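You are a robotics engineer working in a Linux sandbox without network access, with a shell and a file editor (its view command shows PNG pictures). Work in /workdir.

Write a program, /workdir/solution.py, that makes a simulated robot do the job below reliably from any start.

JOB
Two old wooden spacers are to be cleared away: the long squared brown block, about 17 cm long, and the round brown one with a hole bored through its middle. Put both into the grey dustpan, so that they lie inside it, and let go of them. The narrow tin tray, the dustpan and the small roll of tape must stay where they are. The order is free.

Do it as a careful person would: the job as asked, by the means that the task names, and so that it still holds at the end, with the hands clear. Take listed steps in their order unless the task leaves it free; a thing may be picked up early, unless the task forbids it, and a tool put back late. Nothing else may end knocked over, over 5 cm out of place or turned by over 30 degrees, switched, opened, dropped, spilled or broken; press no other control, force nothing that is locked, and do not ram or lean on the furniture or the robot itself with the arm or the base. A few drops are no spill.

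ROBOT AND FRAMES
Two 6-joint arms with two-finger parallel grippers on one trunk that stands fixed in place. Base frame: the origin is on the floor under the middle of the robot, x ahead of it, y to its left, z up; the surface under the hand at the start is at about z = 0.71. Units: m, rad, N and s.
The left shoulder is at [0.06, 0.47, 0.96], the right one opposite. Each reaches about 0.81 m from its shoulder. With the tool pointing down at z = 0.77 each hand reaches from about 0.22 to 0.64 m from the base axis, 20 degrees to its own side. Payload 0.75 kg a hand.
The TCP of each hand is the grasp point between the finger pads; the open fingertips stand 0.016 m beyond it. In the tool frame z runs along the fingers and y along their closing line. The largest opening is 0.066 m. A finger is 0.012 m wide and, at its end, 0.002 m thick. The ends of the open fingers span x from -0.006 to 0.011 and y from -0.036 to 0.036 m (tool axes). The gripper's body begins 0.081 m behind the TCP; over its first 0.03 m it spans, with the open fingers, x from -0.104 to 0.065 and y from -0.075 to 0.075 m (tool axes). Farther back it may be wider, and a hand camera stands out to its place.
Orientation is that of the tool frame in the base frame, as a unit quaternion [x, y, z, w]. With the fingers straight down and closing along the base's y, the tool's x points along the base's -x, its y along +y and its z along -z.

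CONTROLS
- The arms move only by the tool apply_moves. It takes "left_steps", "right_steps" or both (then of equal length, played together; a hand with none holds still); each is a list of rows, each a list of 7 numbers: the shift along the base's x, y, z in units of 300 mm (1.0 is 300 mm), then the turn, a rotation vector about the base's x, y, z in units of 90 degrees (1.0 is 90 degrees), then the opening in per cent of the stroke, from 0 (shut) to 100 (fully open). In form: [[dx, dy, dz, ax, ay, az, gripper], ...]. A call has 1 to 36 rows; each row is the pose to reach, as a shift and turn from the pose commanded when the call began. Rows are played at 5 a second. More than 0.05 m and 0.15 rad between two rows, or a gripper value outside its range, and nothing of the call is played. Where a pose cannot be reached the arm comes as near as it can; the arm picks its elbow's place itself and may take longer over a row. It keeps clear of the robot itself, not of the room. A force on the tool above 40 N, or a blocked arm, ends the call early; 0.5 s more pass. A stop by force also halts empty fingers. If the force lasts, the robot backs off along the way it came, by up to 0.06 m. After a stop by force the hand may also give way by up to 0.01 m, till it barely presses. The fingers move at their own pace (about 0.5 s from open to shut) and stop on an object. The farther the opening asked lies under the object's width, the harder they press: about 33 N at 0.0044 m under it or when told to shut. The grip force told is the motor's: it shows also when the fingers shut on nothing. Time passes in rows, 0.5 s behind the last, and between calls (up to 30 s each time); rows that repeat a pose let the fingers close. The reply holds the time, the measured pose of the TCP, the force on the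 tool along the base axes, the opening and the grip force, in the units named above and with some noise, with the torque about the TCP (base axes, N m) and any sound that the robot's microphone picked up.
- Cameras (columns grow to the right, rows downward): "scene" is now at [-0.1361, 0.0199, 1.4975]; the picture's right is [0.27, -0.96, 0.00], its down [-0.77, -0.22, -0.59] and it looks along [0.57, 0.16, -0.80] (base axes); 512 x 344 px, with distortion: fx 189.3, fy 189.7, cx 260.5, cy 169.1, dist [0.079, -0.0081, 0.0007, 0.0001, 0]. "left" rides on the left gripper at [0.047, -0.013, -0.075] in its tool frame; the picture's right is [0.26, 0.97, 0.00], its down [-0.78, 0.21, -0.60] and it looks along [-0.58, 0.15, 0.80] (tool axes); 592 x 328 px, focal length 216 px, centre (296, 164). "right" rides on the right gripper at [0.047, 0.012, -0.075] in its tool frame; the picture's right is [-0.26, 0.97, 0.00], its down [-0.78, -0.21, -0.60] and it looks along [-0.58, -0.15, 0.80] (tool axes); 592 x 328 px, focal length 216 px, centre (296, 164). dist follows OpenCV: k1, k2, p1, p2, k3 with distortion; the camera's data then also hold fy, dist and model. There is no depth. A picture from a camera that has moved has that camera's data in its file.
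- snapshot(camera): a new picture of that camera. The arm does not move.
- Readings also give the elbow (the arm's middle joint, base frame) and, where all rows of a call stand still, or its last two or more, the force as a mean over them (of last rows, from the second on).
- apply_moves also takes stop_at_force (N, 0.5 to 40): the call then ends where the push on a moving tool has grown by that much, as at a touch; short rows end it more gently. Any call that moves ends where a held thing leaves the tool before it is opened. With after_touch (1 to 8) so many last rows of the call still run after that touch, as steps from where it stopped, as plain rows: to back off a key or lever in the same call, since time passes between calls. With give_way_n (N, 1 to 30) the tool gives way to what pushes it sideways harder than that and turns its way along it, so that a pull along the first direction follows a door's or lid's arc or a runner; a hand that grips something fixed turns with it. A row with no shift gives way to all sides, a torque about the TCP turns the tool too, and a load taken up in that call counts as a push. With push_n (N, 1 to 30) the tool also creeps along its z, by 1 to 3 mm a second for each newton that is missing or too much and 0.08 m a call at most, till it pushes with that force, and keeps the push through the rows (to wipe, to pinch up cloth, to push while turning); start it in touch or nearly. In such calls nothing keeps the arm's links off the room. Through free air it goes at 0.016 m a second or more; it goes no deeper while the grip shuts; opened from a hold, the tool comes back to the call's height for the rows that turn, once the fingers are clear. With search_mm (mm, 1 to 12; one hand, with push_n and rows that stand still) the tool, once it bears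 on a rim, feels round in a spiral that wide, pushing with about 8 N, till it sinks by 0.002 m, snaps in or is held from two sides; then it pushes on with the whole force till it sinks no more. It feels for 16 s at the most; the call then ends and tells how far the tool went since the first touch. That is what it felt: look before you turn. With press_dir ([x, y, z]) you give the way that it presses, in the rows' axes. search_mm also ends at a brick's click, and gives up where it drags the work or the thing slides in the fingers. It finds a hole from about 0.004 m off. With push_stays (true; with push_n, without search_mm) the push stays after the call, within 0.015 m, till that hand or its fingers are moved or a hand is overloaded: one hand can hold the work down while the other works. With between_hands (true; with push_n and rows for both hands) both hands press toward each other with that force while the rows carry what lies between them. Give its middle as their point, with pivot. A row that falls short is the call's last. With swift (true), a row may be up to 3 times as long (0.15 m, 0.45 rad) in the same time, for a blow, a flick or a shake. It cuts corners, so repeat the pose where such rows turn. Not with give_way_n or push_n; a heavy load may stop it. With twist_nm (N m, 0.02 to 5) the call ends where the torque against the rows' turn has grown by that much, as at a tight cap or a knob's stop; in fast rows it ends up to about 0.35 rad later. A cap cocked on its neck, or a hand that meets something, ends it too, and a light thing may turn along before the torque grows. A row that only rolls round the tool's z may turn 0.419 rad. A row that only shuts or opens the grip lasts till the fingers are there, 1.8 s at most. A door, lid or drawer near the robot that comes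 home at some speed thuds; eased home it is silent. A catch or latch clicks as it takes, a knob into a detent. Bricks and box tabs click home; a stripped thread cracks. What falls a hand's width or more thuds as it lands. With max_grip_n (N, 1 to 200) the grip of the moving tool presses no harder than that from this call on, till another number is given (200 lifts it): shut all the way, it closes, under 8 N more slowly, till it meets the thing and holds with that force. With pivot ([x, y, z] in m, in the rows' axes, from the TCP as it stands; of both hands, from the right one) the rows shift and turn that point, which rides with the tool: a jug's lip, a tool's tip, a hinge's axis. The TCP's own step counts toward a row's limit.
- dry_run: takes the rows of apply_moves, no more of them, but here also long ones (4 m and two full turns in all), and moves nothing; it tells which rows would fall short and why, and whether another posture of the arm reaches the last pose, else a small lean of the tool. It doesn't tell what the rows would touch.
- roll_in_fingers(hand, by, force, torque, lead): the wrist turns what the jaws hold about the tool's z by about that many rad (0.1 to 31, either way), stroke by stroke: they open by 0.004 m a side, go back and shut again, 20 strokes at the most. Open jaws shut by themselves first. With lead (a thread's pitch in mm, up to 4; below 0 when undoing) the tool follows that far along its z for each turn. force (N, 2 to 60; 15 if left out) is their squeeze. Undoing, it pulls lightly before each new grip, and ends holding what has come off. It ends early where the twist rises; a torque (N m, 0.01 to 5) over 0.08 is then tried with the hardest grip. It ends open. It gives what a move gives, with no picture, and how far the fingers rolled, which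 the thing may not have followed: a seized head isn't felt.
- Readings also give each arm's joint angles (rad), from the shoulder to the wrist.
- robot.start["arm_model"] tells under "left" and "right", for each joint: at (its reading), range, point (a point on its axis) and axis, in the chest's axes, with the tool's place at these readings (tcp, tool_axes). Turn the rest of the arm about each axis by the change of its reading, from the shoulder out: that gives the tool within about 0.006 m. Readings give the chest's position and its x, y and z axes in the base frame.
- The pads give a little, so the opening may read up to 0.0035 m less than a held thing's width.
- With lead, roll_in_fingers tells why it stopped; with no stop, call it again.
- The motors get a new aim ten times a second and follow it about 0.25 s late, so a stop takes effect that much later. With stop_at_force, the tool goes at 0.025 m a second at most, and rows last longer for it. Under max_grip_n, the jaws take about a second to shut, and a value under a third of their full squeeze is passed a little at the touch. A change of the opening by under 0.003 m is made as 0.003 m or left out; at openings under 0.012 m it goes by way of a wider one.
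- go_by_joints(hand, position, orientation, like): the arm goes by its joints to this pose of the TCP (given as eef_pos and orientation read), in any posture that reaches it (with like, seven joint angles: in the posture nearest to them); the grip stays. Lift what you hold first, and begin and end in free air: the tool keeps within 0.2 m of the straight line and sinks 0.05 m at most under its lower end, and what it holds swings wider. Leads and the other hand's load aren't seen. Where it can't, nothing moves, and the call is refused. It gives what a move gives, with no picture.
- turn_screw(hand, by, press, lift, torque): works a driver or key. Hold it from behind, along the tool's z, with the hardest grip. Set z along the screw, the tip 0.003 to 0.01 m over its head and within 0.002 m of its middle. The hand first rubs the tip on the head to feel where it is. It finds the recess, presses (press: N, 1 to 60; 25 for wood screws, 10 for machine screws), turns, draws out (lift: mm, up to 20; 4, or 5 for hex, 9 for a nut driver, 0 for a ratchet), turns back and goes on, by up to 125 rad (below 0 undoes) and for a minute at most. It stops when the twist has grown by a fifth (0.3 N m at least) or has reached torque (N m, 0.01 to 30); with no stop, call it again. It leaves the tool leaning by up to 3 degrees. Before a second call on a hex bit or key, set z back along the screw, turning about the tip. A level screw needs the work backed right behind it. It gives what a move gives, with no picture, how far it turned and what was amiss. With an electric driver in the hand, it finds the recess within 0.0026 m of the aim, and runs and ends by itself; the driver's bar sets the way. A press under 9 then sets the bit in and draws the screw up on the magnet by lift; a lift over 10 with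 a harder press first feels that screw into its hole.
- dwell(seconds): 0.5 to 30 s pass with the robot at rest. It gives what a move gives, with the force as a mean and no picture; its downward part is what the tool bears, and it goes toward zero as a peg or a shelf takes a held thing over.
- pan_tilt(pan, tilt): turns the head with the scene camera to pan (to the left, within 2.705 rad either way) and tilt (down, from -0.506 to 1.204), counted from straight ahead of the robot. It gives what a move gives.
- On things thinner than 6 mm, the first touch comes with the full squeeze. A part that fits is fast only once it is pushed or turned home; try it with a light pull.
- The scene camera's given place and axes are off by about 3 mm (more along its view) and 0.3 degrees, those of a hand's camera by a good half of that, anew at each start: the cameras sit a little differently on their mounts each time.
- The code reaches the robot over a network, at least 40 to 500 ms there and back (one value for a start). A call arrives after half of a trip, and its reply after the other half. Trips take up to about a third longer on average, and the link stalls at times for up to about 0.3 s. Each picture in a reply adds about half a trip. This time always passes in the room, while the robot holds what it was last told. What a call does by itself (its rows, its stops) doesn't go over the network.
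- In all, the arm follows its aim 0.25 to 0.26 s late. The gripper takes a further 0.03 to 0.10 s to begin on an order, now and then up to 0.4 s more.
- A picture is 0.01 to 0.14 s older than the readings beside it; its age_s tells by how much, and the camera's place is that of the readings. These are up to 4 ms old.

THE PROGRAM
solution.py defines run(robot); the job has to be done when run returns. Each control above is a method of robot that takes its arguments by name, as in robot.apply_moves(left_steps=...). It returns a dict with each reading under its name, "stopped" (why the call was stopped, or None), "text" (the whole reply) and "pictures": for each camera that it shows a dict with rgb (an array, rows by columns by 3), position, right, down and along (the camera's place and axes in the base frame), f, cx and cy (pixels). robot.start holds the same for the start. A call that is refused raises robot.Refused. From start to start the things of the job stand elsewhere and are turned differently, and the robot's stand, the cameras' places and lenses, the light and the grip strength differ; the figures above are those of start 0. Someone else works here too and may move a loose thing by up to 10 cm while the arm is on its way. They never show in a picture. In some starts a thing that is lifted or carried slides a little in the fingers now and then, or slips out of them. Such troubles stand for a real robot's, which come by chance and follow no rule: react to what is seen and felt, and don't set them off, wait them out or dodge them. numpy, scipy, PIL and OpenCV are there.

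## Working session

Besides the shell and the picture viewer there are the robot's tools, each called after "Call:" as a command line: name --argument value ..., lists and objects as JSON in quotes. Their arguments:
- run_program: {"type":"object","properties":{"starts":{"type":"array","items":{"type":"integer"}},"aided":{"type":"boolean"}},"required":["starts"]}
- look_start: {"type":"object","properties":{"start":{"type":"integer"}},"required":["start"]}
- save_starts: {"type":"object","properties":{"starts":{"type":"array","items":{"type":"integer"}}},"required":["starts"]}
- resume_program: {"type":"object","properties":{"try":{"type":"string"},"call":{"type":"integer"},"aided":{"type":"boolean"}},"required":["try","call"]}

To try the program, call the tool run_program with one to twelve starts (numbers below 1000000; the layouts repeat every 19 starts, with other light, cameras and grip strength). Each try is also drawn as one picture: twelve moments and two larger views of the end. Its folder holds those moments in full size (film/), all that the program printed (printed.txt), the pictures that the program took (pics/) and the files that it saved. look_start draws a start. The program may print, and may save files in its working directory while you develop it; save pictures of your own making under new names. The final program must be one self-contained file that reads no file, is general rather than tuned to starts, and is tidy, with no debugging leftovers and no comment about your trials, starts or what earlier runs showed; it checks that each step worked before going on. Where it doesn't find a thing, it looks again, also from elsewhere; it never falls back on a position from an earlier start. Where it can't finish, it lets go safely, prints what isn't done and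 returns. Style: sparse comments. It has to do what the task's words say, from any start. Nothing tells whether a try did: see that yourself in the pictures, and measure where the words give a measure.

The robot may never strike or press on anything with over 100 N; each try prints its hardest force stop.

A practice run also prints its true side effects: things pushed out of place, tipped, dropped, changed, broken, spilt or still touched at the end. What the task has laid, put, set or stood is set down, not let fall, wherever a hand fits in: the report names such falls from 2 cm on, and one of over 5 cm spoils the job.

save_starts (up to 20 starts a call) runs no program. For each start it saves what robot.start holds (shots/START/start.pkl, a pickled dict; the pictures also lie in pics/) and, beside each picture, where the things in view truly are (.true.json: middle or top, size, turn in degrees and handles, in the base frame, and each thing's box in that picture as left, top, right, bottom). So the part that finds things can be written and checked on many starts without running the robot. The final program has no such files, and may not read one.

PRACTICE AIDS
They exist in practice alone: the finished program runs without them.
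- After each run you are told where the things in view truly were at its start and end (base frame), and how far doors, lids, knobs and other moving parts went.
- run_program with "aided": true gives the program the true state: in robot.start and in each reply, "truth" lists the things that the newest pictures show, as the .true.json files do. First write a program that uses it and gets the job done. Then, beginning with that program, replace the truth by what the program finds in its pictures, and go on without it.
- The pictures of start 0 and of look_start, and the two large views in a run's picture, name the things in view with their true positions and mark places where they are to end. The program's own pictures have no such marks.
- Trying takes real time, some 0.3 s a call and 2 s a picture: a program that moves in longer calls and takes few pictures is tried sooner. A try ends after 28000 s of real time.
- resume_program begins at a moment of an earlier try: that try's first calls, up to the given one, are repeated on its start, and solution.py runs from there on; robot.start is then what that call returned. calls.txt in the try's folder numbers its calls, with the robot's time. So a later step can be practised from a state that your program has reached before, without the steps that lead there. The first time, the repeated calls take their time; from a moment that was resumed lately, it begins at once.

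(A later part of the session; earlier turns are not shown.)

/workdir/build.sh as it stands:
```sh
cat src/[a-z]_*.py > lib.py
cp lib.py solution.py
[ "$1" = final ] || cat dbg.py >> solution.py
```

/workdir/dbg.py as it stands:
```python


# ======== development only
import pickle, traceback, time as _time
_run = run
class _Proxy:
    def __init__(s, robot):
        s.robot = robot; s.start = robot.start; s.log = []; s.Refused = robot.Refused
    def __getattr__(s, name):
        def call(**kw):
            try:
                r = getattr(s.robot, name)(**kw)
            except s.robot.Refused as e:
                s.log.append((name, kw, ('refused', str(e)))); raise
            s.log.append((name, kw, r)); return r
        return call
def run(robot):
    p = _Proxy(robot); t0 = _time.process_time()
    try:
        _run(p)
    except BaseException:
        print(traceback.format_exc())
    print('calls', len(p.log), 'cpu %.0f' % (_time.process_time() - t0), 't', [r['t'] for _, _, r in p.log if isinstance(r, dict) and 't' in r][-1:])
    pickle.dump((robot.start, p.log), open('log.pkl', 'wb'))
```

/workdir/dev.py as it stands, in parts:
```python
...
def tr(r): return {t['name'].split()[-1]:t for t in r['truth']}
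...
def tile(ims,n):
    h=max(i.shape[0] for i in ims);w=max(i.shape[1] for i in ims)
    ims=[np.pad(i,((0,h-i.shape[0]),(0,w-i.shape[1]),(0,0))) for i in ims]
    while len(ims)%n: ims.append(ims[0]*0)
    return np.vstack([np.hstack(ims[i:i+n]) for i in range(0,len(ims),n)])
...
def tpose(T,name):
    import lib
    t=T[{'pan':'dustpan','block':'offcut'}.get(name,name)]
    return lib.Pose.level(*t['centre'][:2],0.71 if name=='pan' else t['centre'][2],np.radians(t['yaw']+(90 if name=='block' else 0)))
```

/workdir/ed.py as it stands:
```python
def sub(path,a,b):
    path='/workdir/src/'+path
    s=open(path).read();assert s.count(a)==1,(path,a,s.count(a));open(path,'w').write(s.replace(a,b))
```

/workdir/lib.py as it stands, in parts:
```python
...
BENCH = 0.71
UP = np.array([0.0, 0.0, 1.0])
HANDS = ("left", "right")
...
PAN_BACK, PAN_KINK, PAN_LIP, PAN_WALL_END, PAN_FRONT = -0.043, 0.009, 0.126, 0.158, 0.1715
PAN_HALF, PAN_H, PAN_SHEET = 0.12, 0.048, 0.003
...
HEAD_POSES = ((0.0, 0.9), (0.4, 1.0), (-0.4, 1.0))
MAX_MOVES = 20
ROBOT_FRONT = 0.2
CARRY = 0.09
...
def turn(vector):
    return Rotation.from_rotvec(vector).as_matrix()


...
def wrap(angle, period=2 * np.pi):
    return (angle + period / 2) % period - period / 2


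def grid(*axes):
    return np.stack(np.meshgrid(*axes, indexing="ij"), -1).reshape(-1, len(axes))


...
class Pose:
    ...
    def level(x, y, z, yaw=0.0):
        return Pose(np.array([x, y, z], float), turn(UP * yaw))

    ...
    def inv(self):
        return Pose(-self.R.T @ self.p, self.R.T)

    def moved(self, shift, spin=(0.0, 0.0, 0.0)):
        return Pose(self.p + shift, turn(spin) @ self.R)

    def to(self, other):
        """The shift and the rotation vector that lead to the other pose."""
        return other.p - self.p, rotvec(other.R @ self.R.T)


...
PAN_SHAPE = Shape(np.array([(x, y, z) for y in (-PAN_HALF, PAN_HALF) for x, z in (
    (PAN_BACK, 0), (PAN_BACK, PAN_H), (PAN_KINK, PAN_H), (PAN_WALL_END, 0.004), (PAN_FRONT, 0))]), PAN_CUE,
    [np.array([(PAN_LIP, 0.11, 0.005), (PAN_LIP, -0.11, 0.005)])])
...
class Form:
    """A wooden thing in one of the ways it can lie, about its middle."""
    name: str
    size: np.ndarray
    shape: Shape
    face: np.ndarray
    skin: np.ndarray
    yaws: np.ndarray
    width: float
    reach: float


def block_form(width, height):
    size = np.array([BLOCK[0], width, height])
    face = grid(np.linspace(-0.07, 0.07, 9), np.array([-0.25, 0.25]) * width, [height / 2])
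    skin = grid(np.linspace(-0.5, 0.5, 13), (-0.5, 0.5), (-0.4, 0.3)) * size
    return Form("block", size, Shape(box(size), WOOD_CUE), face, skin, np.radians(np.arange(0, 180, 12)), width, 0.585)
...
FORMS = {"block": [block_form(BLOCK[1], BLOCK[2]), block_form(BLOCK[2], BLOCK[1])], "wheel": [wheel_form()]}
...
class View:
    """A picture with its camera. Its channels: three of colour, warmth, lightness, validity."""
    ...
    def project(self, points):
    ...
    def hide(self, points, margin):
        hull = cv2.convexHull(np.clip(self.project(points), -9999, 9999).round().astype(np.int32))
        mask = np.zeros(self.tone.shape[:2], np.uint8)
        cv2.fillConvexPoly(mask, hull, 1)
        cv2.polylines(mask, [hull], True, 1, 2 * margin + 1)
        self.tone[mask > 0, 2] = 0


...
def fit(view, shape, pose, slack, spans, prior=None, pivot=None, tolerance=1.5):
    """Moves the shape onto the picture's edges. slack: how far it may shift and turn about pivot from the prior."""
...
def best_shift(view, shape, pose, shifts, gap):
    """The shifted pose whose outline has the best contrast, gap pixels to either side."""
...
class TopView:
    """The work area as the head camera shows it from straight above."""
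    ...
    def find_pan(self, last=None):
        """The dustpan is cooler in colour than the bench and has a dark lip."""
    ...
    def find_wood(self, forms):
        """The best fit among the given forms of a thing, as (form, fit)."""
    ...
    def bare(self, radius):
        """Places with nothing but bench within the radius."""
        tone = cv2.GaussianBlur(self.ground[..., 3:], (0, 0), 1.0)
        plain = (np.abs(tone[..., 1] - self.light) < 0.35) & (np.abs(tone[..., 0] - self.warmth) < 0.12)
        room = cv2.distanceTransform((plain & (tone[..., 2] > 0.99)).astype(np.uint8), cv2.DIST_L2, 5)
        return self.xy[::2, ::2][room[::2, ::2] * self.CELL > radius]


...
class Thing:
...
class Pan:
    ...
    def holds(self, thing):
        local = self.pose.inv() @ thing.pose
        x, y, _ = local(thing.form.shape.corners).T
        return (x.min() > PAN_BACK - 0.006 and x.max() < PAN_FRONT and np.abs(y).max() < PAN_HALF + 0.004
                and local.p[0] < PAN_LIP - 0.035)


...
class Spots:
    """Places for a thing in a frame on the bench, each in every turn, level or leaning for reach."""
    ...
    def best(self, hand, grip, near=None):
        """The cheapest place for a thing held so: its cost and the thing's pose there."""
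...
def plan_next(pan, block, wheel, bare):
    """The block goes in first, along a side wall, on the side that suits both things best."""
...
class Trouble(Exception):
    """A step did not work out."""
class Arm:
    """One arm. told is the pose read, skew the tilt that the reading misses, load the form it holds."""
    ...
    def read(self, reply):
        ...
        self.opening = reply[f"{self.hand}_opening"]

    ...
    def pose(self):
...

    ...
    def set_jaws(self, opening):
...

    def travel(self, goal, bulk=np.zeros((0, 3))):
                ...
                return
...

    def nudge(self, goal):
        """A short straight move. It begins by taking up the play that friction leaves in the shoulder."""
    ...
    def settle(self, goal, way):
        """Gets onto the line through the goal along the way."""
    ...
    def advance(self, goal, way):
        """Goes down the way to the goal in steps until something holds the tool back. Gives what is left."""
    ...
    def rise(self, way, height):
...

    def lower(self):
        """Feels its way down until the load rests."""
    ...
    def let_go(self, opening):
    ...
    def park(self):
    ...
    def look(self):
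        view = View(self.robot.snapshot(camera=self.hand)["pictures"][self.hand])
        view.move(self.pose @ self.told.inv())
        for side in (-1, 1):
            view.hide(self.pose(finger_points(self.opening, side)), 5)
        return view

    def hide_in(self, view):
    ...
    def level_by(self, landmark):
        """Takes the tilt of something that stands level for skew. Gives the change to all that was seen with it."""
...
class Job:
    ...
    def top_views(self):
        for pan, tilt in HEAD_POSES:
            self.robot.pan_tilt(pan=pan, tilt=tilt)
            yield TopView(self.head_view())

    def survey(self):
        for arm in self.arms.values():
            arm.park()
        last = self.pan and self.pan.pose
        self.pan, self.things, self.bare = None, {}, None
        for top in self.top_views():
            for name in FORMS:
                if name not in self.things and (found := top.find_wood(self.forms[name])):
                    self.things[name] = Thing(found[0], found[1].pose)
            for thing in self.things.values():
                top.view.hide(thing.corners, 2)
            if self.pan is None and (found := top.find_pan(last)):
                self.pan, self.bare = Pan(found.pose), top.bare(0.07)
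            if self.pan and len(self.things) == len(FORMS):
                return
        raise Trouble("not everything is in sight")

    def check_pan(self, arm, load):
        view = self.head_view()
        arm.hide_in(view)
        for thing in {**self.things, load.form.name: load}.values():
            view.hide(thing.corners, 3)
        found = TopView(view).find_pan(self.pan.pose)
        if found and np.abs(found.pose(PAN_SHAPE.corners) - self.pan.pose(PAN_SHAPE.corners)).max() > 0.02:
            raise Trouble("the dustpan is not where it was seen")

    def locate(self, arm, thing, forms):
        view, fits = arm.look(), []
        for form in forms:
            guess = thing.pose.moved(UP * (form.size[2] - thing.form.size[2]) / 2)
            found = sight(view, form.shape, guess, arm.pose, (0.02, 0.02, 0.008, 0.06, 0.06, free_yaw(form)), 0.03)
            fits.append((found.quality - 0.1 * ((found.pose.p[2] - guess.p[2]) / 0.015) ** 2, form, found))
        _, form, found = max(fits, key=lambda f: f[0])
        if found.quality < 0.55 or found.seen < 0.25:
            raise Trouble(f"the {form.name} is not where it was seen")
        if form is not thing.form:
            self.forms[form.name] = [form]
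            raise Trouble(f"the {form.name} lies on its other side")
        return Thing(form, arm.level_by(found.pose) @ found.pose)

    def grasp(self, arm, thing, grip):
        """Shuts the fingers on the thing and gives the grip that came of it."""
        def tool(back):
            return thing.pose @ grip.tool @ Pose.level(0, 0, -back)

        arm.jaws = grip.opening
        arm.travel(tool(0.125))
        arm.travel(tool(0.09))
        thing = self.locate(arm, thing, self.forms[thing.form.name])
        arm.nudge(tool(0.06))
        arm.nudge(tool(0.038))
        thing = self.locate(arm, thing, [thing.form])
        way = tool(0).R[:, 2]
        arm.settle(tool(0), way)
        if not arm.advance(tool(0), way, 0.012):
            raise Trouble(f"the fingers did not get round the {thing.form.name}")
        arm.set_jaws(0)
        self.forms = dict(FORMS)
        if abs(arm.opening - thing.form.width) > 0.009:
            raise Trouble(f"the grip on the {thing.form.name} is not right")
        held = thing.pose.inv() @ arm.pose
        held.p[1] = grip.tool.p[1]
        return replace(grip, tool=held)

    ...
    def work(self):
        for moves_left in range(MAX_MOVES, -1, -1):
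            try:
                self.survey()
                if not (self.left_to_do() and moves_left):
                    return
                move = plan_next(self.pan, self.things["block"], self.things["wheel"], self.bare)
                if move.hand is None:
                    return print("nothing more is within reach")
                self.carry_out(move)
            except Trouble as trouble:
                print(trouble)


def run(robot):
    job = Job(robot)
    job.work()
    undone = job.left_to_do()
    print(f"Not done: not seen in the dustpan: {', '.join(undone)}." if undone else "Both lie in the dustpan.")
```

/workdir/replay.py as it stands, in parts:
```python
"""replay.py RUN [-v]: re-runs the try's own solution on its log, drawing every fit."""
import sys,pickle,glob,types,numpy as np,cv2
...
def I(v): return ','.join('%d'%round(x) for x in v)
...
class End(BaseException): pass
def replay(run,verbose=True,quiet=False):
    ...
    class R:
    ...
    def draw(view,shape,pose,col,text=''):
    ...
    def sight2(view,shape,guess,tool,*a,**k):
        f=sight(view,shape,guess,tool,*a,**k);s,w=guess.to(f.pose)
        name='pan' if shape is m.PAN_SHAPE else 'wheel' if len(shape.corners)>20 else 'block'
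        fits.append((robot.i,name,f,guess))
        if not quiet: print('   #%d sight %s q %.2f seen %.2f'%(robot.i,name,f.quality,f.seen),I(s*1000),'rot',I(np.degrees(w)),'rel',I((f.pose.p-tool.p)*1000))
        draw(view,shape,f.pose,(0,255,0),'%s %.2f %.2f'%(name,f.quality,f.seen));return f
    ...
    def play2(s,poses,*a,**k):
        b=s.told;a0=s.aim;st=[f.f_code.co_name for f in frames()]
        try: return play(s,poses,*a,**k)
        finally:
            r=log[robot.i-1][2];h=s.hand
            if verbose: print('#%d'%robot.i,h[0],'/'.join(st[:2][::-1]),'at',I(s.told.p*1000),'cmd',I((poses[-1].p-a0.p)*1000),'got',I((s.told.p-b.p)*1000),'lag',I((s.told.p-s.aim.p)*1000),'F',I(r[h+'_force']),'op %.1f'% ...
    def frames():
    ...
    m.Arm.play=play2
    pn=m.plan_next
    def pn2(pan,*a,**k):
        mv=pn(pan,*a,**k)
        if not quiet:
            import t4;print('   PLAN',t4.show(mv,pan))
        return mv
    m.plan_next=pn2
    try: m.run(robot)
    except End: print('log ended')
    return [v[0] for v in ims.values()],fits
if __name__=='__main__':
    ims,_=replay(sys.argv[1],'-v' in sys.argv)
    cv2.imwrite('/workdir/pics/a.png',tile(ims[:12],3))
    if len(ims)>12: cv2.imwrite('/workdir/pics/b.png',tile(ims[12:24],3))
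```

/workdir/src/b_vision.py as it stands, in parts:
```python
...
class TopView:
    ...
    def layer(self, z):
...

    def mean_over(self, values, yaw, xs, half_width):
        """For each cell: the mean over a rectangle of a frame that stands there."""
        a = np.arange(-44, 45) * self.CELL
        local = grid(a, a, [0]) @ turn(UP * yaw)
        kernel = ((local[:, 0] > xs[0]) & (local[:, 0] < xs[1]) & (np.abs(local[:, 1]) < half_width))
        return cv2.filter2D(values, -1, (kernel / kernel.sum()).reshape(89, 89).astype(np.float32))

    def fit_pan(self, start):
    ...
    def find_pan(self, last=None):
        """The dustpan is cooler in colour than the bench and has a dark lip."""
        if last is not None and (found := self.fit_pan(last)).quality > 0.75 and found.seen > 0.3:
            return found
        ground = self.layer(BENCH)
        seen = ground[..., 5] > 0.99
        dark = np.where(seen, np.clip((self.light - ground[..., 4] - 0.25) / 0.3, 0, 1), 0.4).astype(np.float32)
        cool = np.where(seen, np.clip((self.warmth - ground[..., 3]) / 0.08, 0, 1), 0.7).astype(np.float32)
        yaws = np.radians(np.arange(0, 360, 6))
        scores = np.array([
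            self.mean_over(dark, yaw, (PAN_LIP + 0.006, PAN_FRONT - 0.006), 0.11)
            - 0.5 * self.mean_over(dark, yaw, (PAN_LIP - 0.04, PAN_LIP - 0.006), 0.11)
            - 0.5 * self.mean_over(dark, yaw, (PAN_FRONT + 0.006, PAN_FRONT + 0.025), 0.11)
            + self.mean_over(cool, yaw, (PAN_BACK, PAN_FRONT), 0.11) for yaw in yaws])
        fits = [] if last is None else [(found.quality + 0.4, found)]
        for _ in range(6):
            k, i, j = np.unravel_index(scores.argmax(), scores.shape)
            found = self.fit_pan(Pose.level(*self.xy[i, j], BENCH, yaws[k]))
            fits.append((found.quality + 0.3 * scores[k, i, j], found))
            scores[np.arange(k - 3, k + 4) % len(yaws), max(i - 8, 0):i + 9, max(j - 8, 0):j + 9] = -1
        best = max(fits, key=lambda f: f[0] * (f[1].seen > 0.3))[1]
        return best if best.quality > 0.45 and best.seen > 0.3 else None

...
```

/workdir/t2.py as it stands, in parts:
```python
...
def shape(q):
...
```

```bash
cd /workdir && cat > src/f_job.py <<'E'

# ---------------------------------------------------------------- the job

def sight(view, shape, guess, pivot, slack, shifts, spins):
    """Finds a shape in a hand camera's picture, starting from the best of the shifts and spins of the guess."""
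    _, start = max((best_shift(view, shape, guess.moved(0, spin), shifts, 5) for spin in spins), key=lambda s: s[0])
    return fit(view, shape, start, slack, (14, 10, 7, 5, 4, 4), prior=guess, pivot=pivot, tolerance=2.5)


def span(half, step=0.003):
    return step * np.arange(-round(half / step), round(half / step) + 1)


def attempt(step, *args):
    try:
        step(*args)
    except Trouble as trouble:
        print(trouble)
        return False
    return True


class Job:
    def __init__(self, robot):
        self.robot = robot
        self.arms = {hand: Arm(robot, hand) for hand in HANDS}
        self.forms = dict(FORMS)
        self.pan, self.things, self.first_seen, self.bare = None, {}, {}, None

    def head_view(self):
        return View(self.robot.snapshot(camera="scene")["pictures"]["scene"])

    def top_views(self):
        for pan, tilt in HEAD_POSES:
            self.robot.pan_tilt(pan=pan, tilt=tilt)
            yield TopView(self.head_view())

    def survey(self):
        for arm in self.arms.values():
            arm.park()
        last = self.pan and self.pan.pose
        self.pan, self.things, self.bare = None, {}, None
        for top in self.top_views():
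            for name in FORMS:
                if name not in self.things and (found := top.find_wood(self.forms[name])):
                    self.things[name] = Thing(found[0], found[1].pose)
                    self.first_seen.setdefault(name, found[1].pose)
            for thing in self.things.values():
                top.view.hide(thing.corners, 1)
            if self.pan is None and (found := top.find_pan(last)):
                self.pan, self.bare = Pan(found.pose), top.bare(0.07)
            if self.pan and len(self.things) == len(FORMS):
                return
        raise Trouble("not everything is in sight")

    def locate(self, arm, thing, forms, search):
        view, fits = arm.look(), []
        oblong = thing.form.name == "block"
        shifts = grid(span(search * (1 + oblong)), span(search), [0]) @ thing.pose.R.T
        slack = (0.02, 0.02, 0.008, 0.06, 0.06, 0.1 if oblong else 1e-4)
        for form in forms:
            guess = thing.pose.moved(UP * (form.size[2] - thing.form.size[2]) / 2)
            found = sight(view, form.shape, guess, arm.pose.p, slack, shifts, span(0.08 * oblong, 0.08)[:, None] * UP)
            fits.append((found.quality - 0.1 * ((found.pose.p[2] - guess.p[2]) / 0.015) ** 2, form, found))
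        _, form, found = max(fits, key=lambda f: f[0])
        if found.quality < 0.55 or found.seen < 0.25:
            raise Trouble(f"the {form.name} is not where it was seen")
        if form is not thing.form:
            self.forms[form.name] = [form]
            raise Trouble(f"the {form.name} lies on its other side")
        return Thing(form, arm.level_by(found.pose) @ found.pose)

    def grasp(self, arm, thing, grip):
        """Shuts the fingers on the thing and gives the grip that came of it."""
        def tool(back):
            return thing.pose @ grip.tool @ Pose.level(0, 0, -back)

        form = thing.form
        arm.jaws = grip.opening
        arm.travel(tool(0.13))
        arm.nudge(tool(0.09))
        thing = self.locate(arm, thing, self.forms[form.name], 0.03)
        arm.nudge(tool(0.06))
        arm.nudge(tool(0.038))
        thing = self.locate(arm, thing, [form], 0.015)
        self.forms = dict(FORMS)
        way = tool(0).R[:, 2]
        arm.settle(tool(0), way)
        deep = arm.advance(tool(0), way) < 0.008
        if deep:
            arm.set_jaws(0)
        if not (deep and form.fits(arm.opening)):
            if form.name == "block":
                self.draw_off_wall(arm, thing, grip)
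            raise Trouble(f"the fingers did not get round the {form.name}")
        arm.load = form
        held = thing.pose.inv() @ arm.pose
        held.p[1] = grip.tool.p[1]
        return replace(grip, tool=held)

    def draw_off_wall(self, arm, thing, grip):
        """A block against the tray's wall is taken above the rim and drawn toward where it first lay."""
        across = thing.pose.R[:, 1]
        shift = np.clip((self.first_seen["block"].p - thing.pose.p) @ across, -0.025, 0.025)
        for back in (0.016, 0.02, 0.024) if abs(shift) > 0.006 else ():
            arm.set_jaws(grip.opening)
            arm.nudge(thing.pose @ grip.tool @ Pose.level(0, 0, -back))
            arm.set_jaws(0)
            if thing.form.fits(arm.opening):
                arm.settle(arm.pose.moved(across * shift), UP)
                return

    def check_grip(self, arm, grip):
        """The grip as it now is: the load may have slid or turned in the fingers."""
        view = arm.look()
        view.move(arm.pose.inv())
        round_one = arm.load.name == "wheel"
        found = sight(view, arm.load.shape, grip.tool.inv(), np.zeros(3),
                      (0.006, 0.004, 0.008, 0.12, 0.12, 1e-4) if round_one else (0.008, 0.0015, 0.008, 0.02, 0.12, 0.02),
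                      grid(span(0.012), [0], span(0.015) + 0.012), grid(span(0.12 * round_one, 0.12), span(0.24, 0.08), [0]))
        return replace(grip, tool=found.pose.inv()) if found.quality > 0.55 else grip

    def check_aim(self, arm, grip):
        """The grip as the head camera sees it, which also is to see the dustpan where it was."""
        view, load = self.head_view(), Thing(arm.load, arm.pose @ grip.tool.inv())
        arm.hide_in(view)
        slack = (0.01, 0.01, 0.003, 0.03, 0.03, 0.04 if arm.load.name == "block" else 1e-4)
        found = fit(view, load.form.shape, load.pose, slack, (4, 3, 2, 2), tolerance=1.0)
        for thing in {**self.things, load.form.name: load}.values():
            view.hide(thing.corners, 2)
        pan = TopView(view).find_pan(self.pan.pose)
        if pan and np.abs(pan.pose(PAN_SHAPE.corners) - self.pan.pose(PAN_SHAPE.corners)).max() > 0.02:
            raise Trouble("the dustpan is not where it was seen")
        return replace(grip, tool=found.pose.inv() @ arm.pose) if found.quality > 0.6 and found.seen > 0.25 else grip

    def hover(self, arm, grip, spots):
        """Brings the load over the best of the spots. Gives the grip and that spot."""
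        for there in (False, True, True):
            grip = self.check_grip(arm, grip)
            bulk = grip.tool.inv()(arm.load.shape.corners)
            _, goal = spots.best(arm.hand, grip, arm.pose if there else None)
            if goal is None:
                raise Trouble(f"no place for the {arm.load.name} is within reach")
            above = (goal @ grip.tool).moved(spots.slide + UP * CARRY)
            shift, spin = arm.pose.to(above)
            if there and np.linalg.norm(shift[:2]) < 0.035 and np.linalg.norm(spin) < 0.3:
                break
            arm.rise(UP, arm.pose.p[2] + BENCH + CARRY - arm.pose(bulk)[:, 2].min())
            arm.travel(above, bulk)
        return grip, goal

    def place(self, arm, grip, spots):
        for _ in range(3):
            arm.rise(UP, arm.pose.p[2] + BENCH + CARRY - (arm.pose @ grip.tool.inv())(arm.load.shape.corners)[:, 2].min())
            grip, goal = self.hover(arm, grip, spots)
            arm.nudge((goal @ grip.tool).moved(spots.slide + UP * 0.068))
            tool = goal @ (self.check_aim(arm, grip) if spots.in_pan else grip).tool
            arm.settle(tool.moved(spots.slide), UP)
            if all(arm.advance(tool.moved(shift), -UP) < 0.006 for shift in (spots.slide + UP * 0.036, UP * 0.02)):
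                arm.settle(tool, UP)
                arm.lower()
                if arm.pose.p[2] < tool.p[2] + 0.02:
                    return arm.let_go(grip.opening)
        raise Trouble(f"the {arm.load.name} met something on its way down")

    def carry_out(self, move):
        arm, source = self.arms[move.hand], move.thing.pose
        try:
            grip = self.grasp(arm, move.thing, move.grip)
            if not attempt(self.place, arm, grip, move.spots) and arm.load:
                self.place(arm, grip, Spots(arm.load, Pose.level(*source.p[:2], BENCH, source.yaw), np.zeros((1, 3)),
                                            move.spots.obstacles, False))
        finally:
            if arm.load:
                attempt(arm.lower)
            arm.let_go(move.grip.opening)

    def left_to_do(self):
        return [name for name in FORMS if not (self.pan and name in self.things and self.pan.holds(self.things[name]))]

    def work(self):
        for moves_left in range(MAX_MOVES, -1, -1):
            if not attempt(self.survey):
                continue
            if not (self.left_to_do() and moves_left):
                return
            move = plan_next(self.pan, self.things["block"], self.things["wheel"], self.bare)
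            if move.hand is None:
                return print("nothing more is within reach")
            attempt(self.carry_out, move)


def run(robot):
    job = Job(robot)
    job.work()
    undone = job.left_to_do()
    print(f"Not done: not seen in the dustpan: {', '.join(undone)}." if undone else "Both lie in the dustpan.")
E
python3 - <<'E'
from ed import sub
sub('b_vision.py','''    reach: float

''','''    reach: float

    def fits(self, opening):
        """Whether fingers that stand so hold this thing and nothing else."""
        return self.width - 0.005 < opening < self.width + (0.0012 if self.name == "block" else 0.009)

''')
sub('d_plan.py','''        local = self.pose.inv() @ thing.pose
        x, y, _ = local(thing.form.shape.corners).T
        return (x.min() > PAN_BACK - 0.006 and x.max() < PAN_FRONT and np.abs(y).max() < PAN_HALF + 0.004
                and local.p[0] < PAN_LIP - 0.035)''','''        x, y, _ = self.pose.inv()(thing.corners).T
        return x.min() > PAN_BACK - 0.008 and x.max() < PAN_LIP + 0.022 and np.abs(y).max() < PAN_HALF + 0.004''')
E
sh build.sh
cat > t9.py <<'E'
"""survey pictures of logged runs against the truth"""
from replay import *
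from lib import *
import lib
def surveys(runs):
    for run in runs:
        d,m,(start,log)=load(run);T={}
        for i,(n,k,r) in enumerate(log,1):
            if isinstance(r,dict) and 'truth' in r: T.update(tr(r))
            if n=='snapshot' and k['camera']=='scene' and log[i-2][0]=='pan_tilt': yield run,i,r['pictures']['scene'],dict(T)
if __name__=='__main__':
    runs=sys.argv[1:] or ['9.2']+['10.%d'%s for s in range(10)];out=[];E=[]
    for run,i,pic,T in surveys(runs):
        top=TopView(View(pic));msg='';bad=False;im=None;th=[]
        for name in FORMS:
            f=top.find_wood(FORMS[name]);t=tpose(T,name)
            if f:
                e=(f[1].pose.p-t.p)*1000;msg+=' %s %s q%.2f'%(name,I(e),f[1].quality);bad|=abs(e[:2]).max()>14;th.append(Thing(f[0],f[1].pose));im=draw(top.view,f[0].shape,f[1].pose,im,3)
            else: msg+=' %s NONE'%name;bad=True
        for t in th: top.view.hide(t.corners,1)
        t=tpose(T,'pan')
        for hint in(None,t.moved([.004,-.003,0],[0,0,.02])):
            f=top.find_pan(hint)
            if f:
                e=np.r_[(f.pose.p-t.p)[:2]*1000,np.degrees(wrap(f.pose.yaw-t.yaw))];msg+=' pan %s q%.2f s%.2f'%(I(e),f.quality,f.seen);bad|=abs(e[:2]).max()>14 or abs(e[2])>3;im=draw(top.view,PAN_SHAPE,f.pose,im,3)
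            else: msg+=' pan NONE';bad=True
        print(run,i,msg,'BAD' if bad else '')
        if bad and im is not None:
            c=(top.view.project(t.p)*3).astype(int);out.append(cv2.putText(im[max(c[1]-170,0):c[1]+170,max(c[0]-260,0):c[0]+260].copy(),'%s %d'%(run,i),(5,20),0,.7,(0,0,255),2))
    if out: cv2.imwrite('pics/a.png',tile(out[:9],3))
E
python3 t9.py
```

```text
9.2 5  block 3,5,-2 q0.95 wheel 2,4,2 q0.98 pan 4,5,0 q0.97 s1.00 pan 4,5,0 q0.97 s1.00 
9.2 41  block 2,3,-4 q0.88 wheel 2,4,2 q0.98 pan 5,4,0 q0.99 s0.65 pan 5,4,0 q0.99 s0.65 
9.2 62  block 2,4,-4 q0.84 wheel 5,4,-4 q0.95 pan NONE pan 3,4,0 q0.99 s0.30 BAD
9.2 64  block 0,4,-4 q0.85 wheel 3,5,-4 q0.95 pan NONE pan 1,5,0 q0.99 s0.32 BAD
9.2 66  block 4,2,-4 q0.86 wheel 7,3,-4 q0.97 pan NONE pan 6,2,0 q0.99 s0.32 BAD
10.0 4  block -1,1,-2 q0.79 wheel -3,-1,2 q1.00 pan 0,-1,0 q0.82 s1.00 pan 0,-1,0 q0.81 s1.00 
10.0 23  block 2,0,-2 q0.97 wheel -3,-1,2 q1.00 pan 0,-1,0 q0.81 s1.00 pan 0,-1,0 q0.79 s1.00 
10.0 42  block 2,0,-2 q0.96 wheel -3,-1,2 q1.00 pan 0,-1,0 q0.86 s1.00 pan 0,-1,0 q0.86 s1.00 
10.0 81  block 2,0,-2 q0.97 wheel -3,-1,2 q1.00 pan 0,-1,0 q0.80 s1.00 pan 0,-1,0 q0.80 s1.00 
10.0 100  block 2,-2,-2 q0.90 wheel -3,-1,2 q1.00 pan 0,-1,0 q0.83 s1.00 pan 0,-1,0 q0.78 s1.00 
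10.0 134  block 8,-3,-3 q0.74 wheel -3,-1,2 q1.00 pan 0,0,0 q0.95 s0.73 pan 0,0,0 q0.95 s0.73 
10.0 172  block 8,-3,-3 q0.75 wheel -3,0,2 q0.96 pan 0,1,0 q0.94 s0.60 pan 0,1,0 q0.94 s0.60 
10.1 5  block 0,0,-2 q1.00 wheel -4,-3,2 q0.98 pan -2,-2,0 q0.93 s1.00 pan -2,-2,0 q0.94 s1.00 
10.1 40  block 5,-2,-4 q0.92 wheel -4,-3,2 q0.97 pan -2,-2,0 q0.99 s0.70 pan -2,-2,0 q0.94 s0.70 
10.1 64  block 5,-2,-4 q0.91 wheel -4,-3,2 q0.99 pan -2,-2,0 q0.93 s0.70 pan -2,-2,0 q0.93 s0.70 
10.1 84  block 5,-2,-4 q0.90 wheel -4,-2,2 q1.00 pan -2,-2,0 q0.99 s0.70 pan -2,-2,0 q0.96 s0.70 
10.1 106  block 5,-2,-4 q0.90 wheel -3,-2,2 q0.98 pan -2,-2,0 q0.90 s0.70 pan -2,-2,0 q0.92 s0.70 
10.1 148  block 5,-2,-4 q0.91 wheel -4,-2,2 q1.00 pan -2,-2,0 q0.98 s0.70 pan -2,-2,0 q0.95 s0.70 
10.1 197  block 5,-2,-4 q0.90 wheel -4,-3,2 q1.00 pan -2,-2,0 q0.98 s0.70 pan -2,-2,0 q0.90 s0.70 
10.2 5  block 3,5,-2 q0.95 wheel 2,4,2 q0.98 pan 4,5,0 q0.97 s1.00 pan 4,5,0 q0.97 s1.00 
10.2 24  block 4,2,-2 q1.00 wheel 2,4,2 q0.98 pan 4,5,0 q0.97 s1.00 pan 4,5,0 q0.97 s1.00 
10.2 62  block 25,2,-32 q0.81 wheel 2,4,2 q0.99 pan 1,1,-2 q0.72 s0.87 pan 1,1,-2 q0.72 s0.87 BAD
10.2 102  block 26,2,-32 q0.74 wheel 6,4,-2 q0.94 pan NONE pan -5,-4,-4 q0.66 s0.62 BAD
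10.2 114  block 24,2,-32 q0.78 wheel 6,4,-2 q0.94 pan NONE pan -5,-3,-4 q0.64 s0.61 BAD
10.2 133  block 25,0,-19 q0.67 wheel 6,4,-2 q0.93 pan NONE pan -11,-21,-2 q0.56 s0.61 BAD
10.2 169  block 24,0,-19 q0.69 wheel 6,3,-4 q0.99 pan NONE pan 3,2,1 q0.65 s0.57 BAD
10.3 4  block 4,-7,-2 q0.99 wheel -1,-7,2 q1.00 pan 0,-7,0 q0.96 s1.00 pan 0,-7,0 q0.97 s1.00 
10.3 38  block 3,-6,-3 q0.97 wheel -1,-7,2 q1.00 pan 0,-7,0 q0.95 s0.82 pan 0,-7,0 q0.95 s0.82 
10.3 76  block 4,-6,-3 q0.93 wheel 4,-7,-2 q0.75 pan NONE pan 0,-7,0 q0.95 s0.65 BAD
10.4 4  block 2,-4,-2 q0.91 wheel -1,-3,2 q1.00 pan -1,-2,0 q0.92 s1.00 pan -1,-2,0 q0.92 s1.00 
10.4 45  block 1,-4,-4 q0.86 wheel -1,-3,2 q1.00 pan -1,-2,-1 q0.92 s0.79 pan -1,-3,0 q0.92 s0.80 
10.4 60  block 1,-4,-4 q0.86 wheel -1,-4,2 q0.99 pan -2,-3,0 q0.93 s0.80 pan -2,-3,0 q0.92 s0.80 
10.4 99  block 2,-3,-4 q0.88 wheel 1,-3,-2 q0.82 pan NONE pan -2,-2,0 q0.91 s0.62 BAD
10.5 4  block -5,2,-2 q0.75 wheel -5,-4,2 q1.00 pan -4,-2,1 q0.95 s1.00 pan -4,-2,1 q0.95 s1.00 
10.5 37  block -1,-1,-3 q0.81 wheel -5,-4,2 q1.00 pan -4,-1,0 q0.98 s0.62 pan -4,-1,0 q0.98 s0.62 
10.5 73  block -1,-2,-3 q0.81 wheel -2,-1,-2 q0.96 pan NONE pan -5,-1,0 q0.96 s0.43 BAD
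10.6 4  block -7,5,-2 q0.76 wheel -10,2,2 q0.96 pan -8,4,-1 q1.00 s1.00 pan -8,4,-1 q1.00 s1.00 
10.6 44  block -12,3,-4 q0.93 wheel -10,2,2 q0.95 pan -8,4,0 q1.00 s0.66 pan -8,4,0 q0.99 s0.66 
10.6 82  block -12,4,-4 q0.97 wheel -5,3,-4 q1.00 pan -8,4,0 q0.99 s0.48 pan -8,4,0 q0.99 s0.48 
10.7 4  block 5,0,-2 q0.91 wheel 4,-2,2 q1.00 pan 6,-1,0 q0.84 s1.00 pan 6,-1,0 q0.84 s1.00 
10.7 20  block 5,0,-2 q0.87 wheel 4,-2,2 q1.00 pan 6,-1,0 q0.83 s1.00 pan 6,-1,0 q0.82 s1.00 
10.7 54  block 13,-2,-4 q0.88 wheel 4,-2,2 q1.00 pan 6,-1,-1 q0.86 s0.88 pan 6,-1,-1 q0.86 s0.88 
10.7 69  block 16,-2,-4 q0.97 wheel 4,-1,2 q1.00 pan 6,-1,0 q0.75 s0.89 pan 6,-1,0 q0.75 s0.89 BAD
10.8 4  block 0,2,-2 q0.96 wheel -3,-1,2 q1.00 pan -1,2,0 q0.86 s1.00 pan -1,2,0 q0.85 s1.00 
10.8 38  block 3,1,-4 q0.84 wheel -3,-1,2 q1.00 pan -1,2,0 q0.88 s0.68 pan -1,2,0 q0.88 s0.68 
10.8 53  block 3,1,-4 q0.83 wheel -2,-1,2 q1.00 pan -1,2,0 q0.86 s0.68 pan -1,2,0 q0.88 s0.68 
10.8 78  block 3,1,-4 q0.88 wheel 2,1,-4 q0.74 pan -359,-588,-71 q0.53 s1.00 pan 0,3,0 q0.84 s0.31 BAD
10.9 4  block -3,-4,-2 q0.72 wheel -3,-7,2 q1.00 pan -4,-7,0 q0.95 s1.00 pan -4,-7,0 q0.96 s1.00 
10.9 25  block -1,-4,-2 q0.72 wheel -3,-7,2 q1.00 pan -4,-7,0 q0.95 s1.00 pan -4,-7,0 q0.96 s1.00 
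10.9 58  block 9,1,-4 q0.75 wheel -3,-7,2 q0.99 pan -4,-6,0 q0.94 s0.66 pan -4,-6,0 q0.92 s0.66 
10.9 96  block 10,0,-4 q0.63 wheel -2,-4,-2 q0.78 pan NONE pan -4,-6,0 q0.91 s0.49 BAD
```

View /workdir/pics/a.png

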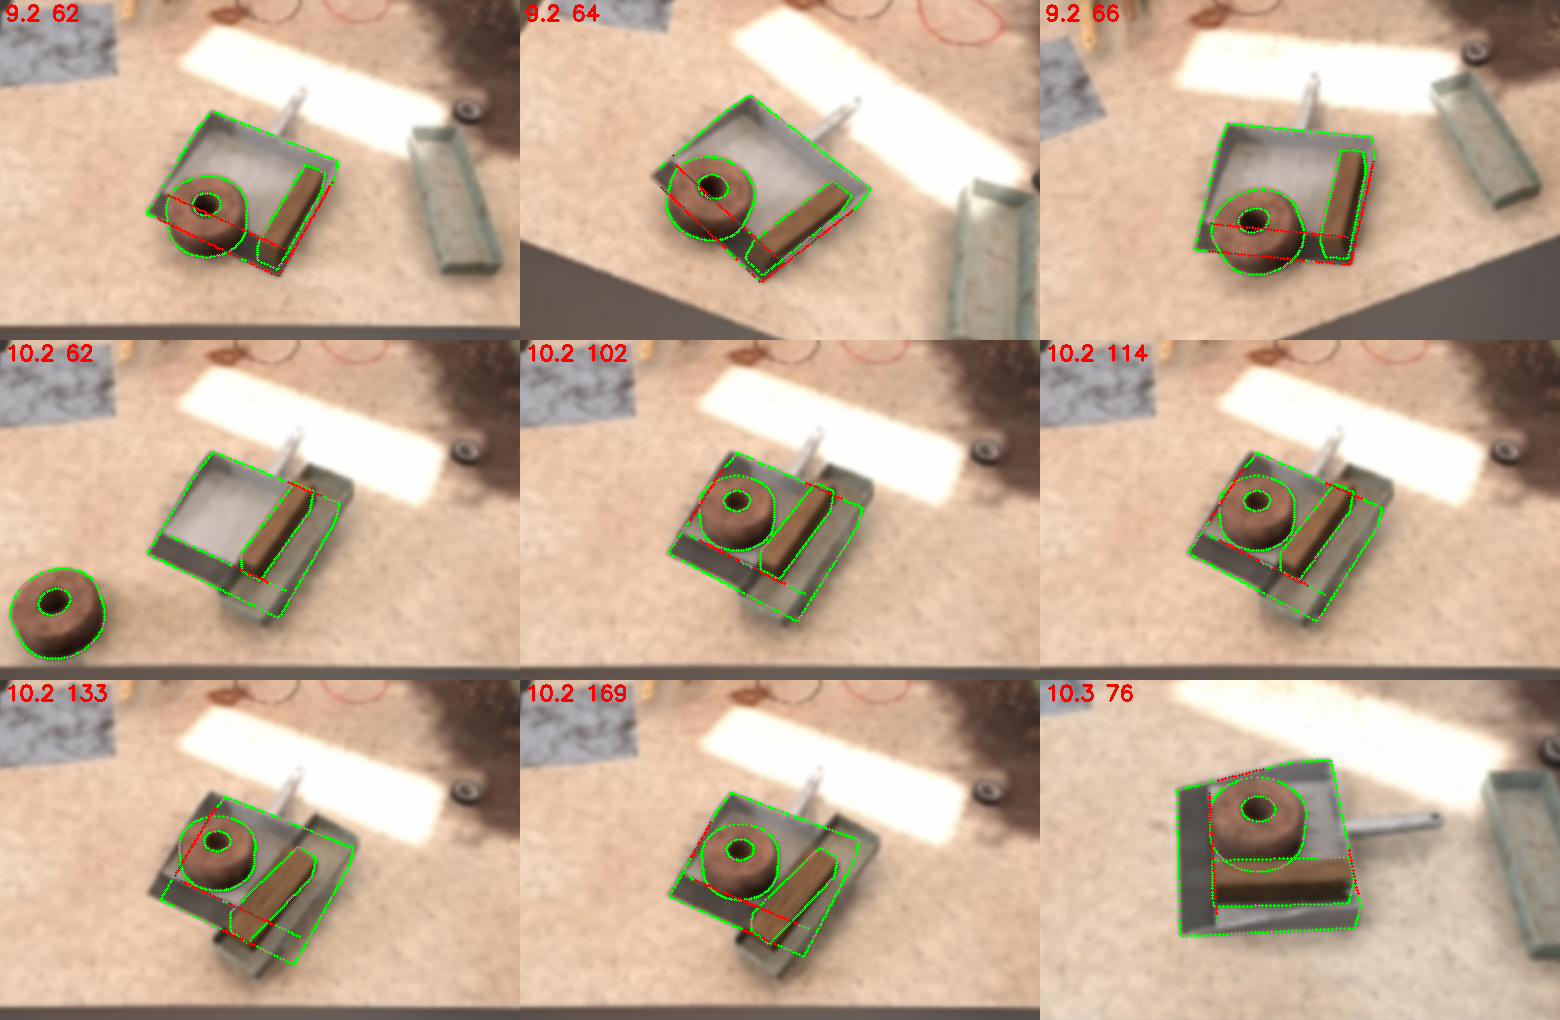

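```bash
cd /workdir && cat > t10.py <<'E'
from t9 import *
for run,i,pic,T in surveys(['10.3','10.5']):
    if i<70: continue
    top=TopView(View(pic))
    for name in FORMS:
        f=top.find_wood(FORMS[name]);top.view.hide(Thing(f[0],f[1].pose).corners,1)
    fp=top.fit_pan
    def g(st):
        f=fp(st);print(I(st.p*1000),int(np.degrees(st.yaw)),'->',I(f.pose.p*1000),int(np.degrees(f.pose.yaw)),'%.2f %.2f'%(f.quality,f.seen));return f
    top.fit_pan=g;print('true',I(tpose(T,'pan').p*1000),T['dustpan']['yaw']);top.find_pan()
E
python3 t10.py
```

```text
true 479,-104,710 93.0
140,-290,710 180 -> 142,-297,710 179 0.01 1.00
140,-245,710 180 -> 142,-255,710 176 0.00 1.00
140,-200,710 180 -> 149,-203,710 -177 0.02 1.00
140,-155,710 180 -> 165,-162,710 174 0.11 1.00
140,-110,710 180 -> 171,-109,710 179 0.21 1.00
140,-65,710 180 -> 171,-65,710 179 0.21 1.00
true 375,35,710 11.0
145,-225,710 180 -> 168,-229,710 -179 0.23 1.00
145,-180,710 180 -> 168,-185,710 -179 0.22 1.00
145,-135,710 180 -> 168,-143,710 -179 0.22 1.00
140,-270,710 180 -> 168,-266,710 -179 0.22 1.00
145,355,710 180 -> 166,349,710 -179 0.22 1.00
140,-315,710 180 -> 169,-311,710 -179 0.24 1.00
```

```bash
cd /workdir && python3 - <<'E'
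from ed import sub
sub('b_vision.py','''        if last is not None and (found := self.fit_pan(last)).quality > 0.75 and found.seen > 0.3:
            return found
        ground = self.layer(BENCH)
        seen = ground[..., 5] > 0.99
''','''        if last is not None and (found := self.fit_pan(last)).quality > 0.7 and found.seen > 0.2:
            return found
        ground = self.layer(BENCH)
        seen = (ground[..., 5] > 0.99) & (self.xy[..., 0] > ROBOT_FRONT)
''')
sub('b_vision.py','''for yaw in yaws])
        fits = [] if last is None else [(found.quality + 0.4, found)]
''','''for yaw in yaws])
        scores[:, (np.abs(self.xy - [0.5, 0.0]) > [0.25, 0.55]).any(-1)] = -1
        fits = [] if last is None else [(found.quality + 0.4, found)]
''')
sub('b_vision.py','''(f[1].seen > 0.3))[1]
        return best if best.quality > 0.45 and best.seen > 0.3 else None''','''(f[1].seen > 0.2))[1]
        return best if best.quality > 0.55 and best.seen > 0.2 else None''')
E
sh build.sh; python3 t9.py | grep BAD; python3 t3.py
```

```text
9.2 62  block 2,4,-4 q0.84 wheel 5,4,-4 q0.95 pan NONE pan 3,4,0 q0.99 s0.30 BAD
9.2 64  block 0,4,-4 q0.85 wheel 3,5,-4 q0.95 pan NONE pan 1,5,0 q0.99 s0.32 BAD
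9.2 66  block 4,2,-4 q0.86 wheel 7,3,-4 q0.97 pan NONE pan 6,2,0 q0.99 s0.32 BAD
10.2 62  block 25,2,-32 q0.81 wheel 2,4,2 q0.99 pan 1,1,-2 q0.72 s0.87 pan 2,1,-1 q0.71 s0.87 BAD
10.2 102  block 26,2,-32 q0.74 wheel 6,4,-2 q0.94 pan -5,-3,-4 q0.64 s0.62 pan -5,-4,-4 q0.66 s0.62 BAD
10.2 114  block 24,2,-32 q0.78 wheel 6,4,-2 q0.94 pan -11,-5,-7 q0.56 s0.61 pan -5,-3,-4 q0.64 s0.61 BAD
10.2 133  block 25,0,-19 q0.67 wheel 6,4,-2 q0.93 pan NONE pan -11,-21,-2 q0.56 s0.61 BAD
10.2 169  block 24,0,-19 q0.69 wheel 6,3,-4 q0.99 pan NONE pan 3,2,1 q0.65 s0.57 BAD
10.4 99  block 2,-3,-4 q0.88 wheel 1,-3,-2 q0.82 pan NONE pan -2,-2,0 q0.91 s0.62 BAD
10.5 73  block -1,-2,-3 q0.81 wheel -2,-1,-2 q0.96 pan NONE pan -5,-1,0 q0.96 s0.43 BAD
10.7 69  block 16,-2,-4 q0.97 wheel 4,-1,2 q1.00 pan 6,-1,0 q0.75 s0.89 pan 6,-1,0 q0.75 s0.89 BAD
10.8 78  block 3,1,-4 q0.88 wheel 2,1,-4 q0.74 pan NONE pan 0,3,0 q0.84 s0.31 BAD
pan 57 [-1.3 -0.2  0.  88.3] [4.6 3.8 0.5 9.4] [10.8  8.6  1.  99.2]
block 57 [ 0.4  1.6 -0.9 82.9] [ 5.1  4.8  0.5 12.4] [ 12.8  12.6   2.4 100. ]
wheel 57 [-2.6 -1.8  0.  98.4] [4.5 3.6 0.  5. ] [ 12.6  10.3   0.  100. ]
117.6035258769989
```

```bash
cd /workdir && sed -i "s/\['10.3','10.5'\]/['10.4','10.5','10.8']/; s/if i<70/if i<73/" t10.py && python3 t10.py
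```

```text
true 418,4,710 -73.0
365,-220,710 180 -> 358,-219,710 179 0.25 0.84
365,-265,710 180 -> 358,-258,710 179 0.23 0.88
365,-175,710 180 -> 358,-179,710 179 0.35 0.80
365,-130,710 180 -> 358,-122,710 179 0.27 0.74
365,-85,710 180 -> 358,-100,710 -179 0.36 0.74
365,-310,710 180 -> 357,-336,710 179 0.29 1.00
true 375,35,710 11.0
365,-245,710 180 -> 357,-245,710 -179 0.20 1.00
365,-290,710 180 -> 357,-279,710 -179 0.21 1.00
365,55,710 180 -> 356,29,710 -179 0.34 0.75
365,-200,710 180 -> 357,-201,710 -179 0.30 0.91
365,100,710 180 -> 356,124,710 -179 0.29 0.81
365,-335,710 180 -> 358,-359,710 -179 0.29 1.00
true 466,-22,710 71.0
695,-340,710 -144 -> 708,-353,710 -147 0.29 1.00
660,-295,710 -138 -> 652,-283,710 -140 0.30 1.00
695,-320,710 180 -> 688,-310,710 -179 0.24 1.00
705,-365,710 162 -> 693,-366,710 162 0.18 1.00
665,-275,710 -162 -> 671,-288,710 -164 0.26 1.00
695,-340,710 -120 -> 721,-361,710 -129 0.32 1.00
```

```bash
cd /workdir && python3 - <<'E'
from ed import sub
sub('b_vision.py','''    def mean_over(self, values, yaw, xs, half_width):
        """For each cell: the mean over a rectangle of a frame that stands there."""
        a = np.arange(-44, 45) * self.CELL
        local = grid(a, a, [0]) @ turn(UP * yaw)
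        kernel = ((local[:, 0] > xs[0]) & (local[:, 0] < xs[1]) & (np.abs(local[:, 1]) < half_width))
        return cv2.filter2D(values, -1, (kernel / kernel.sum()).reshape(89, 89).astype(np.float32))
''','''    def mean_over(self, values, seen, yaw, start, end):
        """For each cell: the mean of what is seen of a strip across a dustpan that stands there."""
        a = np.arange(-44, 45) * self.CELL
        x, y, _ = (grid(a, a, [0]) @ turn(UP * yaw)).T
        strip = (x > start) & (x < end) & (np.abs(y) < PAN_HALF - 0.01)
        sums = cv2.filter2D(np.dstack([values * seen, seen]).astype(np.float32), -1, strip.reshape(89, 89) / strip.sum())
        return sums[..., 0] / np.maximum(sums[..., 1], 0.3)
''')
s=open('/workdir/src/b_vision.py').read()
a=s.index('        seen = (ground[..., 5] > 0.99) & (self.xy');b=s.index('        scores[:, (np.abs')
s=s[:a]+'''        seen = (ground[..., 5] > 0.99) & (self.xy[..., 0] > ROBOT_FRONT + 0.03)
        dark = np.clip((self.light - ground[..., 4] - 0.25) / 0.3, 0, 1)
        cool = np.clip((self.warmth - ground[..., 3]) / 0.08, 0, 1)
        yaws = np.radians(np.arange(0, 360, 6))
        scores = np.array([
            self.mean_over(dark, seen, yaw, PAN_LIP + 0.006, PAN_FRONT - 0.006)
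            - 0.5 * self.mean_over(dark, seen, yaw, PAN_LIP - 0.04, PAN_LIP - 0.006)
            - 0.5 * self.mean_over(dark, seen, yaw, PAN_FRONT + 0.006, PAN_FRONT + 0.025)
            + self.mean_over(cool, seen, yaw, PAN_BACK, PAN_FRONT) for yaw in yaws])
'''+s[b:]
open('/workdir/src/b_vision.py','w').write(s)
sub('f_job.py','''        last = self.pan and self.pan.pose
''','')
sub('f_job.py','''top.find_pan(last)):
                self.pan, self.bare = Pan(found.pose), top.bare(0.07)
''','''top.find_pan(self.first_seen.get("pan"))):
                self.pan, self.bare = Pan(found.pose), top.bare(0.07)
                self.first_seen.setdefault("pan", found.pose)
''')
E
sh build.sh; (python3 t9.py | grep BAD) & python3 t3.py; wait
```

```text
9.2 62  block 2,4,-4 q0.84 wheel 5,4,-4 q0.95 pan -71,45,-178 q0.70 s0.52 pan 3,4,0 q0.99 s0.30 BAD
9.2 64  block 0,4,-4 q0.85 wheel 3,5,-4 q0.95 pan NONE pan 1,5,0 q0.99 s0.32 BAD
9.2 66  block 4,2,-4 q0.86 wheel 7,3,-4 q0.97 pan -68,45,-178 q0.66 s0.54 pan 6,2,0 q0.99 s0.32 BAD
10.2 62  block 25,2,-32 q0.81 wheel 2,4,2 q0.99 pan 2,2,-1 q0.70 s0.87 pan 2,1,-1 q0.71 s0.87 BAD
10.2 102  block 26,2,-32 q0.74 wheel 6,4,-2 q0.94 pan -5,-3,-4 q0.66 s0.62 pan -5,-3,-4 q0.66 s0.62 BAD
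10.2 114  block 24,2,-32 q0.78 wheel 6,4,-2 q0.94 pan NONE pan -5,-3,-4 q0.64 s0.61 BAD
10.2 133  block 25,0,-19 q0.67 wheel 6,4,-2 q0.93 pan -64,-12,-91 q0.55 s0.38 pan -64,-12,-91 q0.55 s0.38 BAD
10.2 169  block 24,0,-19 q0.69 wheel 6,3,-4 q0.99 pan 4,3,1 q0.68 s0.57 pan 4,3,1 q0.68 s0.57 BAD
10.7 69  block 16,-2,-4 q0.97 wheel 4,-1,2 q1.00 pan 6,-1,0 q0.85 s0.89 pan 6,-1,0 q0.75 s0.89 BAD
10.8 78  block 3,1,-4 q0.88 wheel 2,1,-4 q0.74 pan NONE pan 0,3,0 q0.84 s0.31 BAD
pan 57 [-1.3 -0.2  0.  88.3] [4.6 3.8 0.5 9.4] [10.7  8.6  1.  99.2]
block 57 [ 0.4  1.6 -0.9 82.9] [ 5.1  4.8  0.5 12.4] [ 12.8  12.6   2.4 100. ]
wheel 57 [-2.6 -1.8  0.  98.4] [4.5 3.6 0.  5. ] [ 12.6  10.3   0.  100. ]
182.6484501361847
```

```bash
cd /workdir && python3 - <<'E'
s=open('replay.py').read()
s=s.replace("b=s.told;a0=s.aim;st=","b=s.told;st=")
s=s.replace("'cmd',I((poses[-1].p-a0.p)*1000),'got',I((s.told.p-b.p)*1000),'lag',I((s.told.p-s.aim.p)*1000),'F',I(r[h+'_force']),","'cmd',I((poses[-1].p-b.p)*1000),'got',I((s.told.p-b.p)*1000),'F',I(r[h+'_force']),'M %.1f'%getattr(s,'moment',0),")
s=s.replace("'rel',I((f.pose.p-tool.p)*1000))","'rel',I((f.pose.p-tool)*1000))")
s=s.replace("try: m.run(robot)","""ca=m.Job.check_aim
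    def ca2(s,arm,grip):
        g=ca(s,arm,grip)
        if not quiet: print('   #%d aim'%robot.i,'same' if g is grip else I(((arm.pose@g.tool.inv()).p-(arm.pose@grip.tool.inv()).p)*1000))
        return g
    m.Job.check_aim=ca2
    try: m.run(robot)""")
open('replay.py','w').write(s)
E
sh build.sh; python3 -c "import ast;ast.parse(open('/workdir/solution.py').read())"
```

```text
(no output)
```

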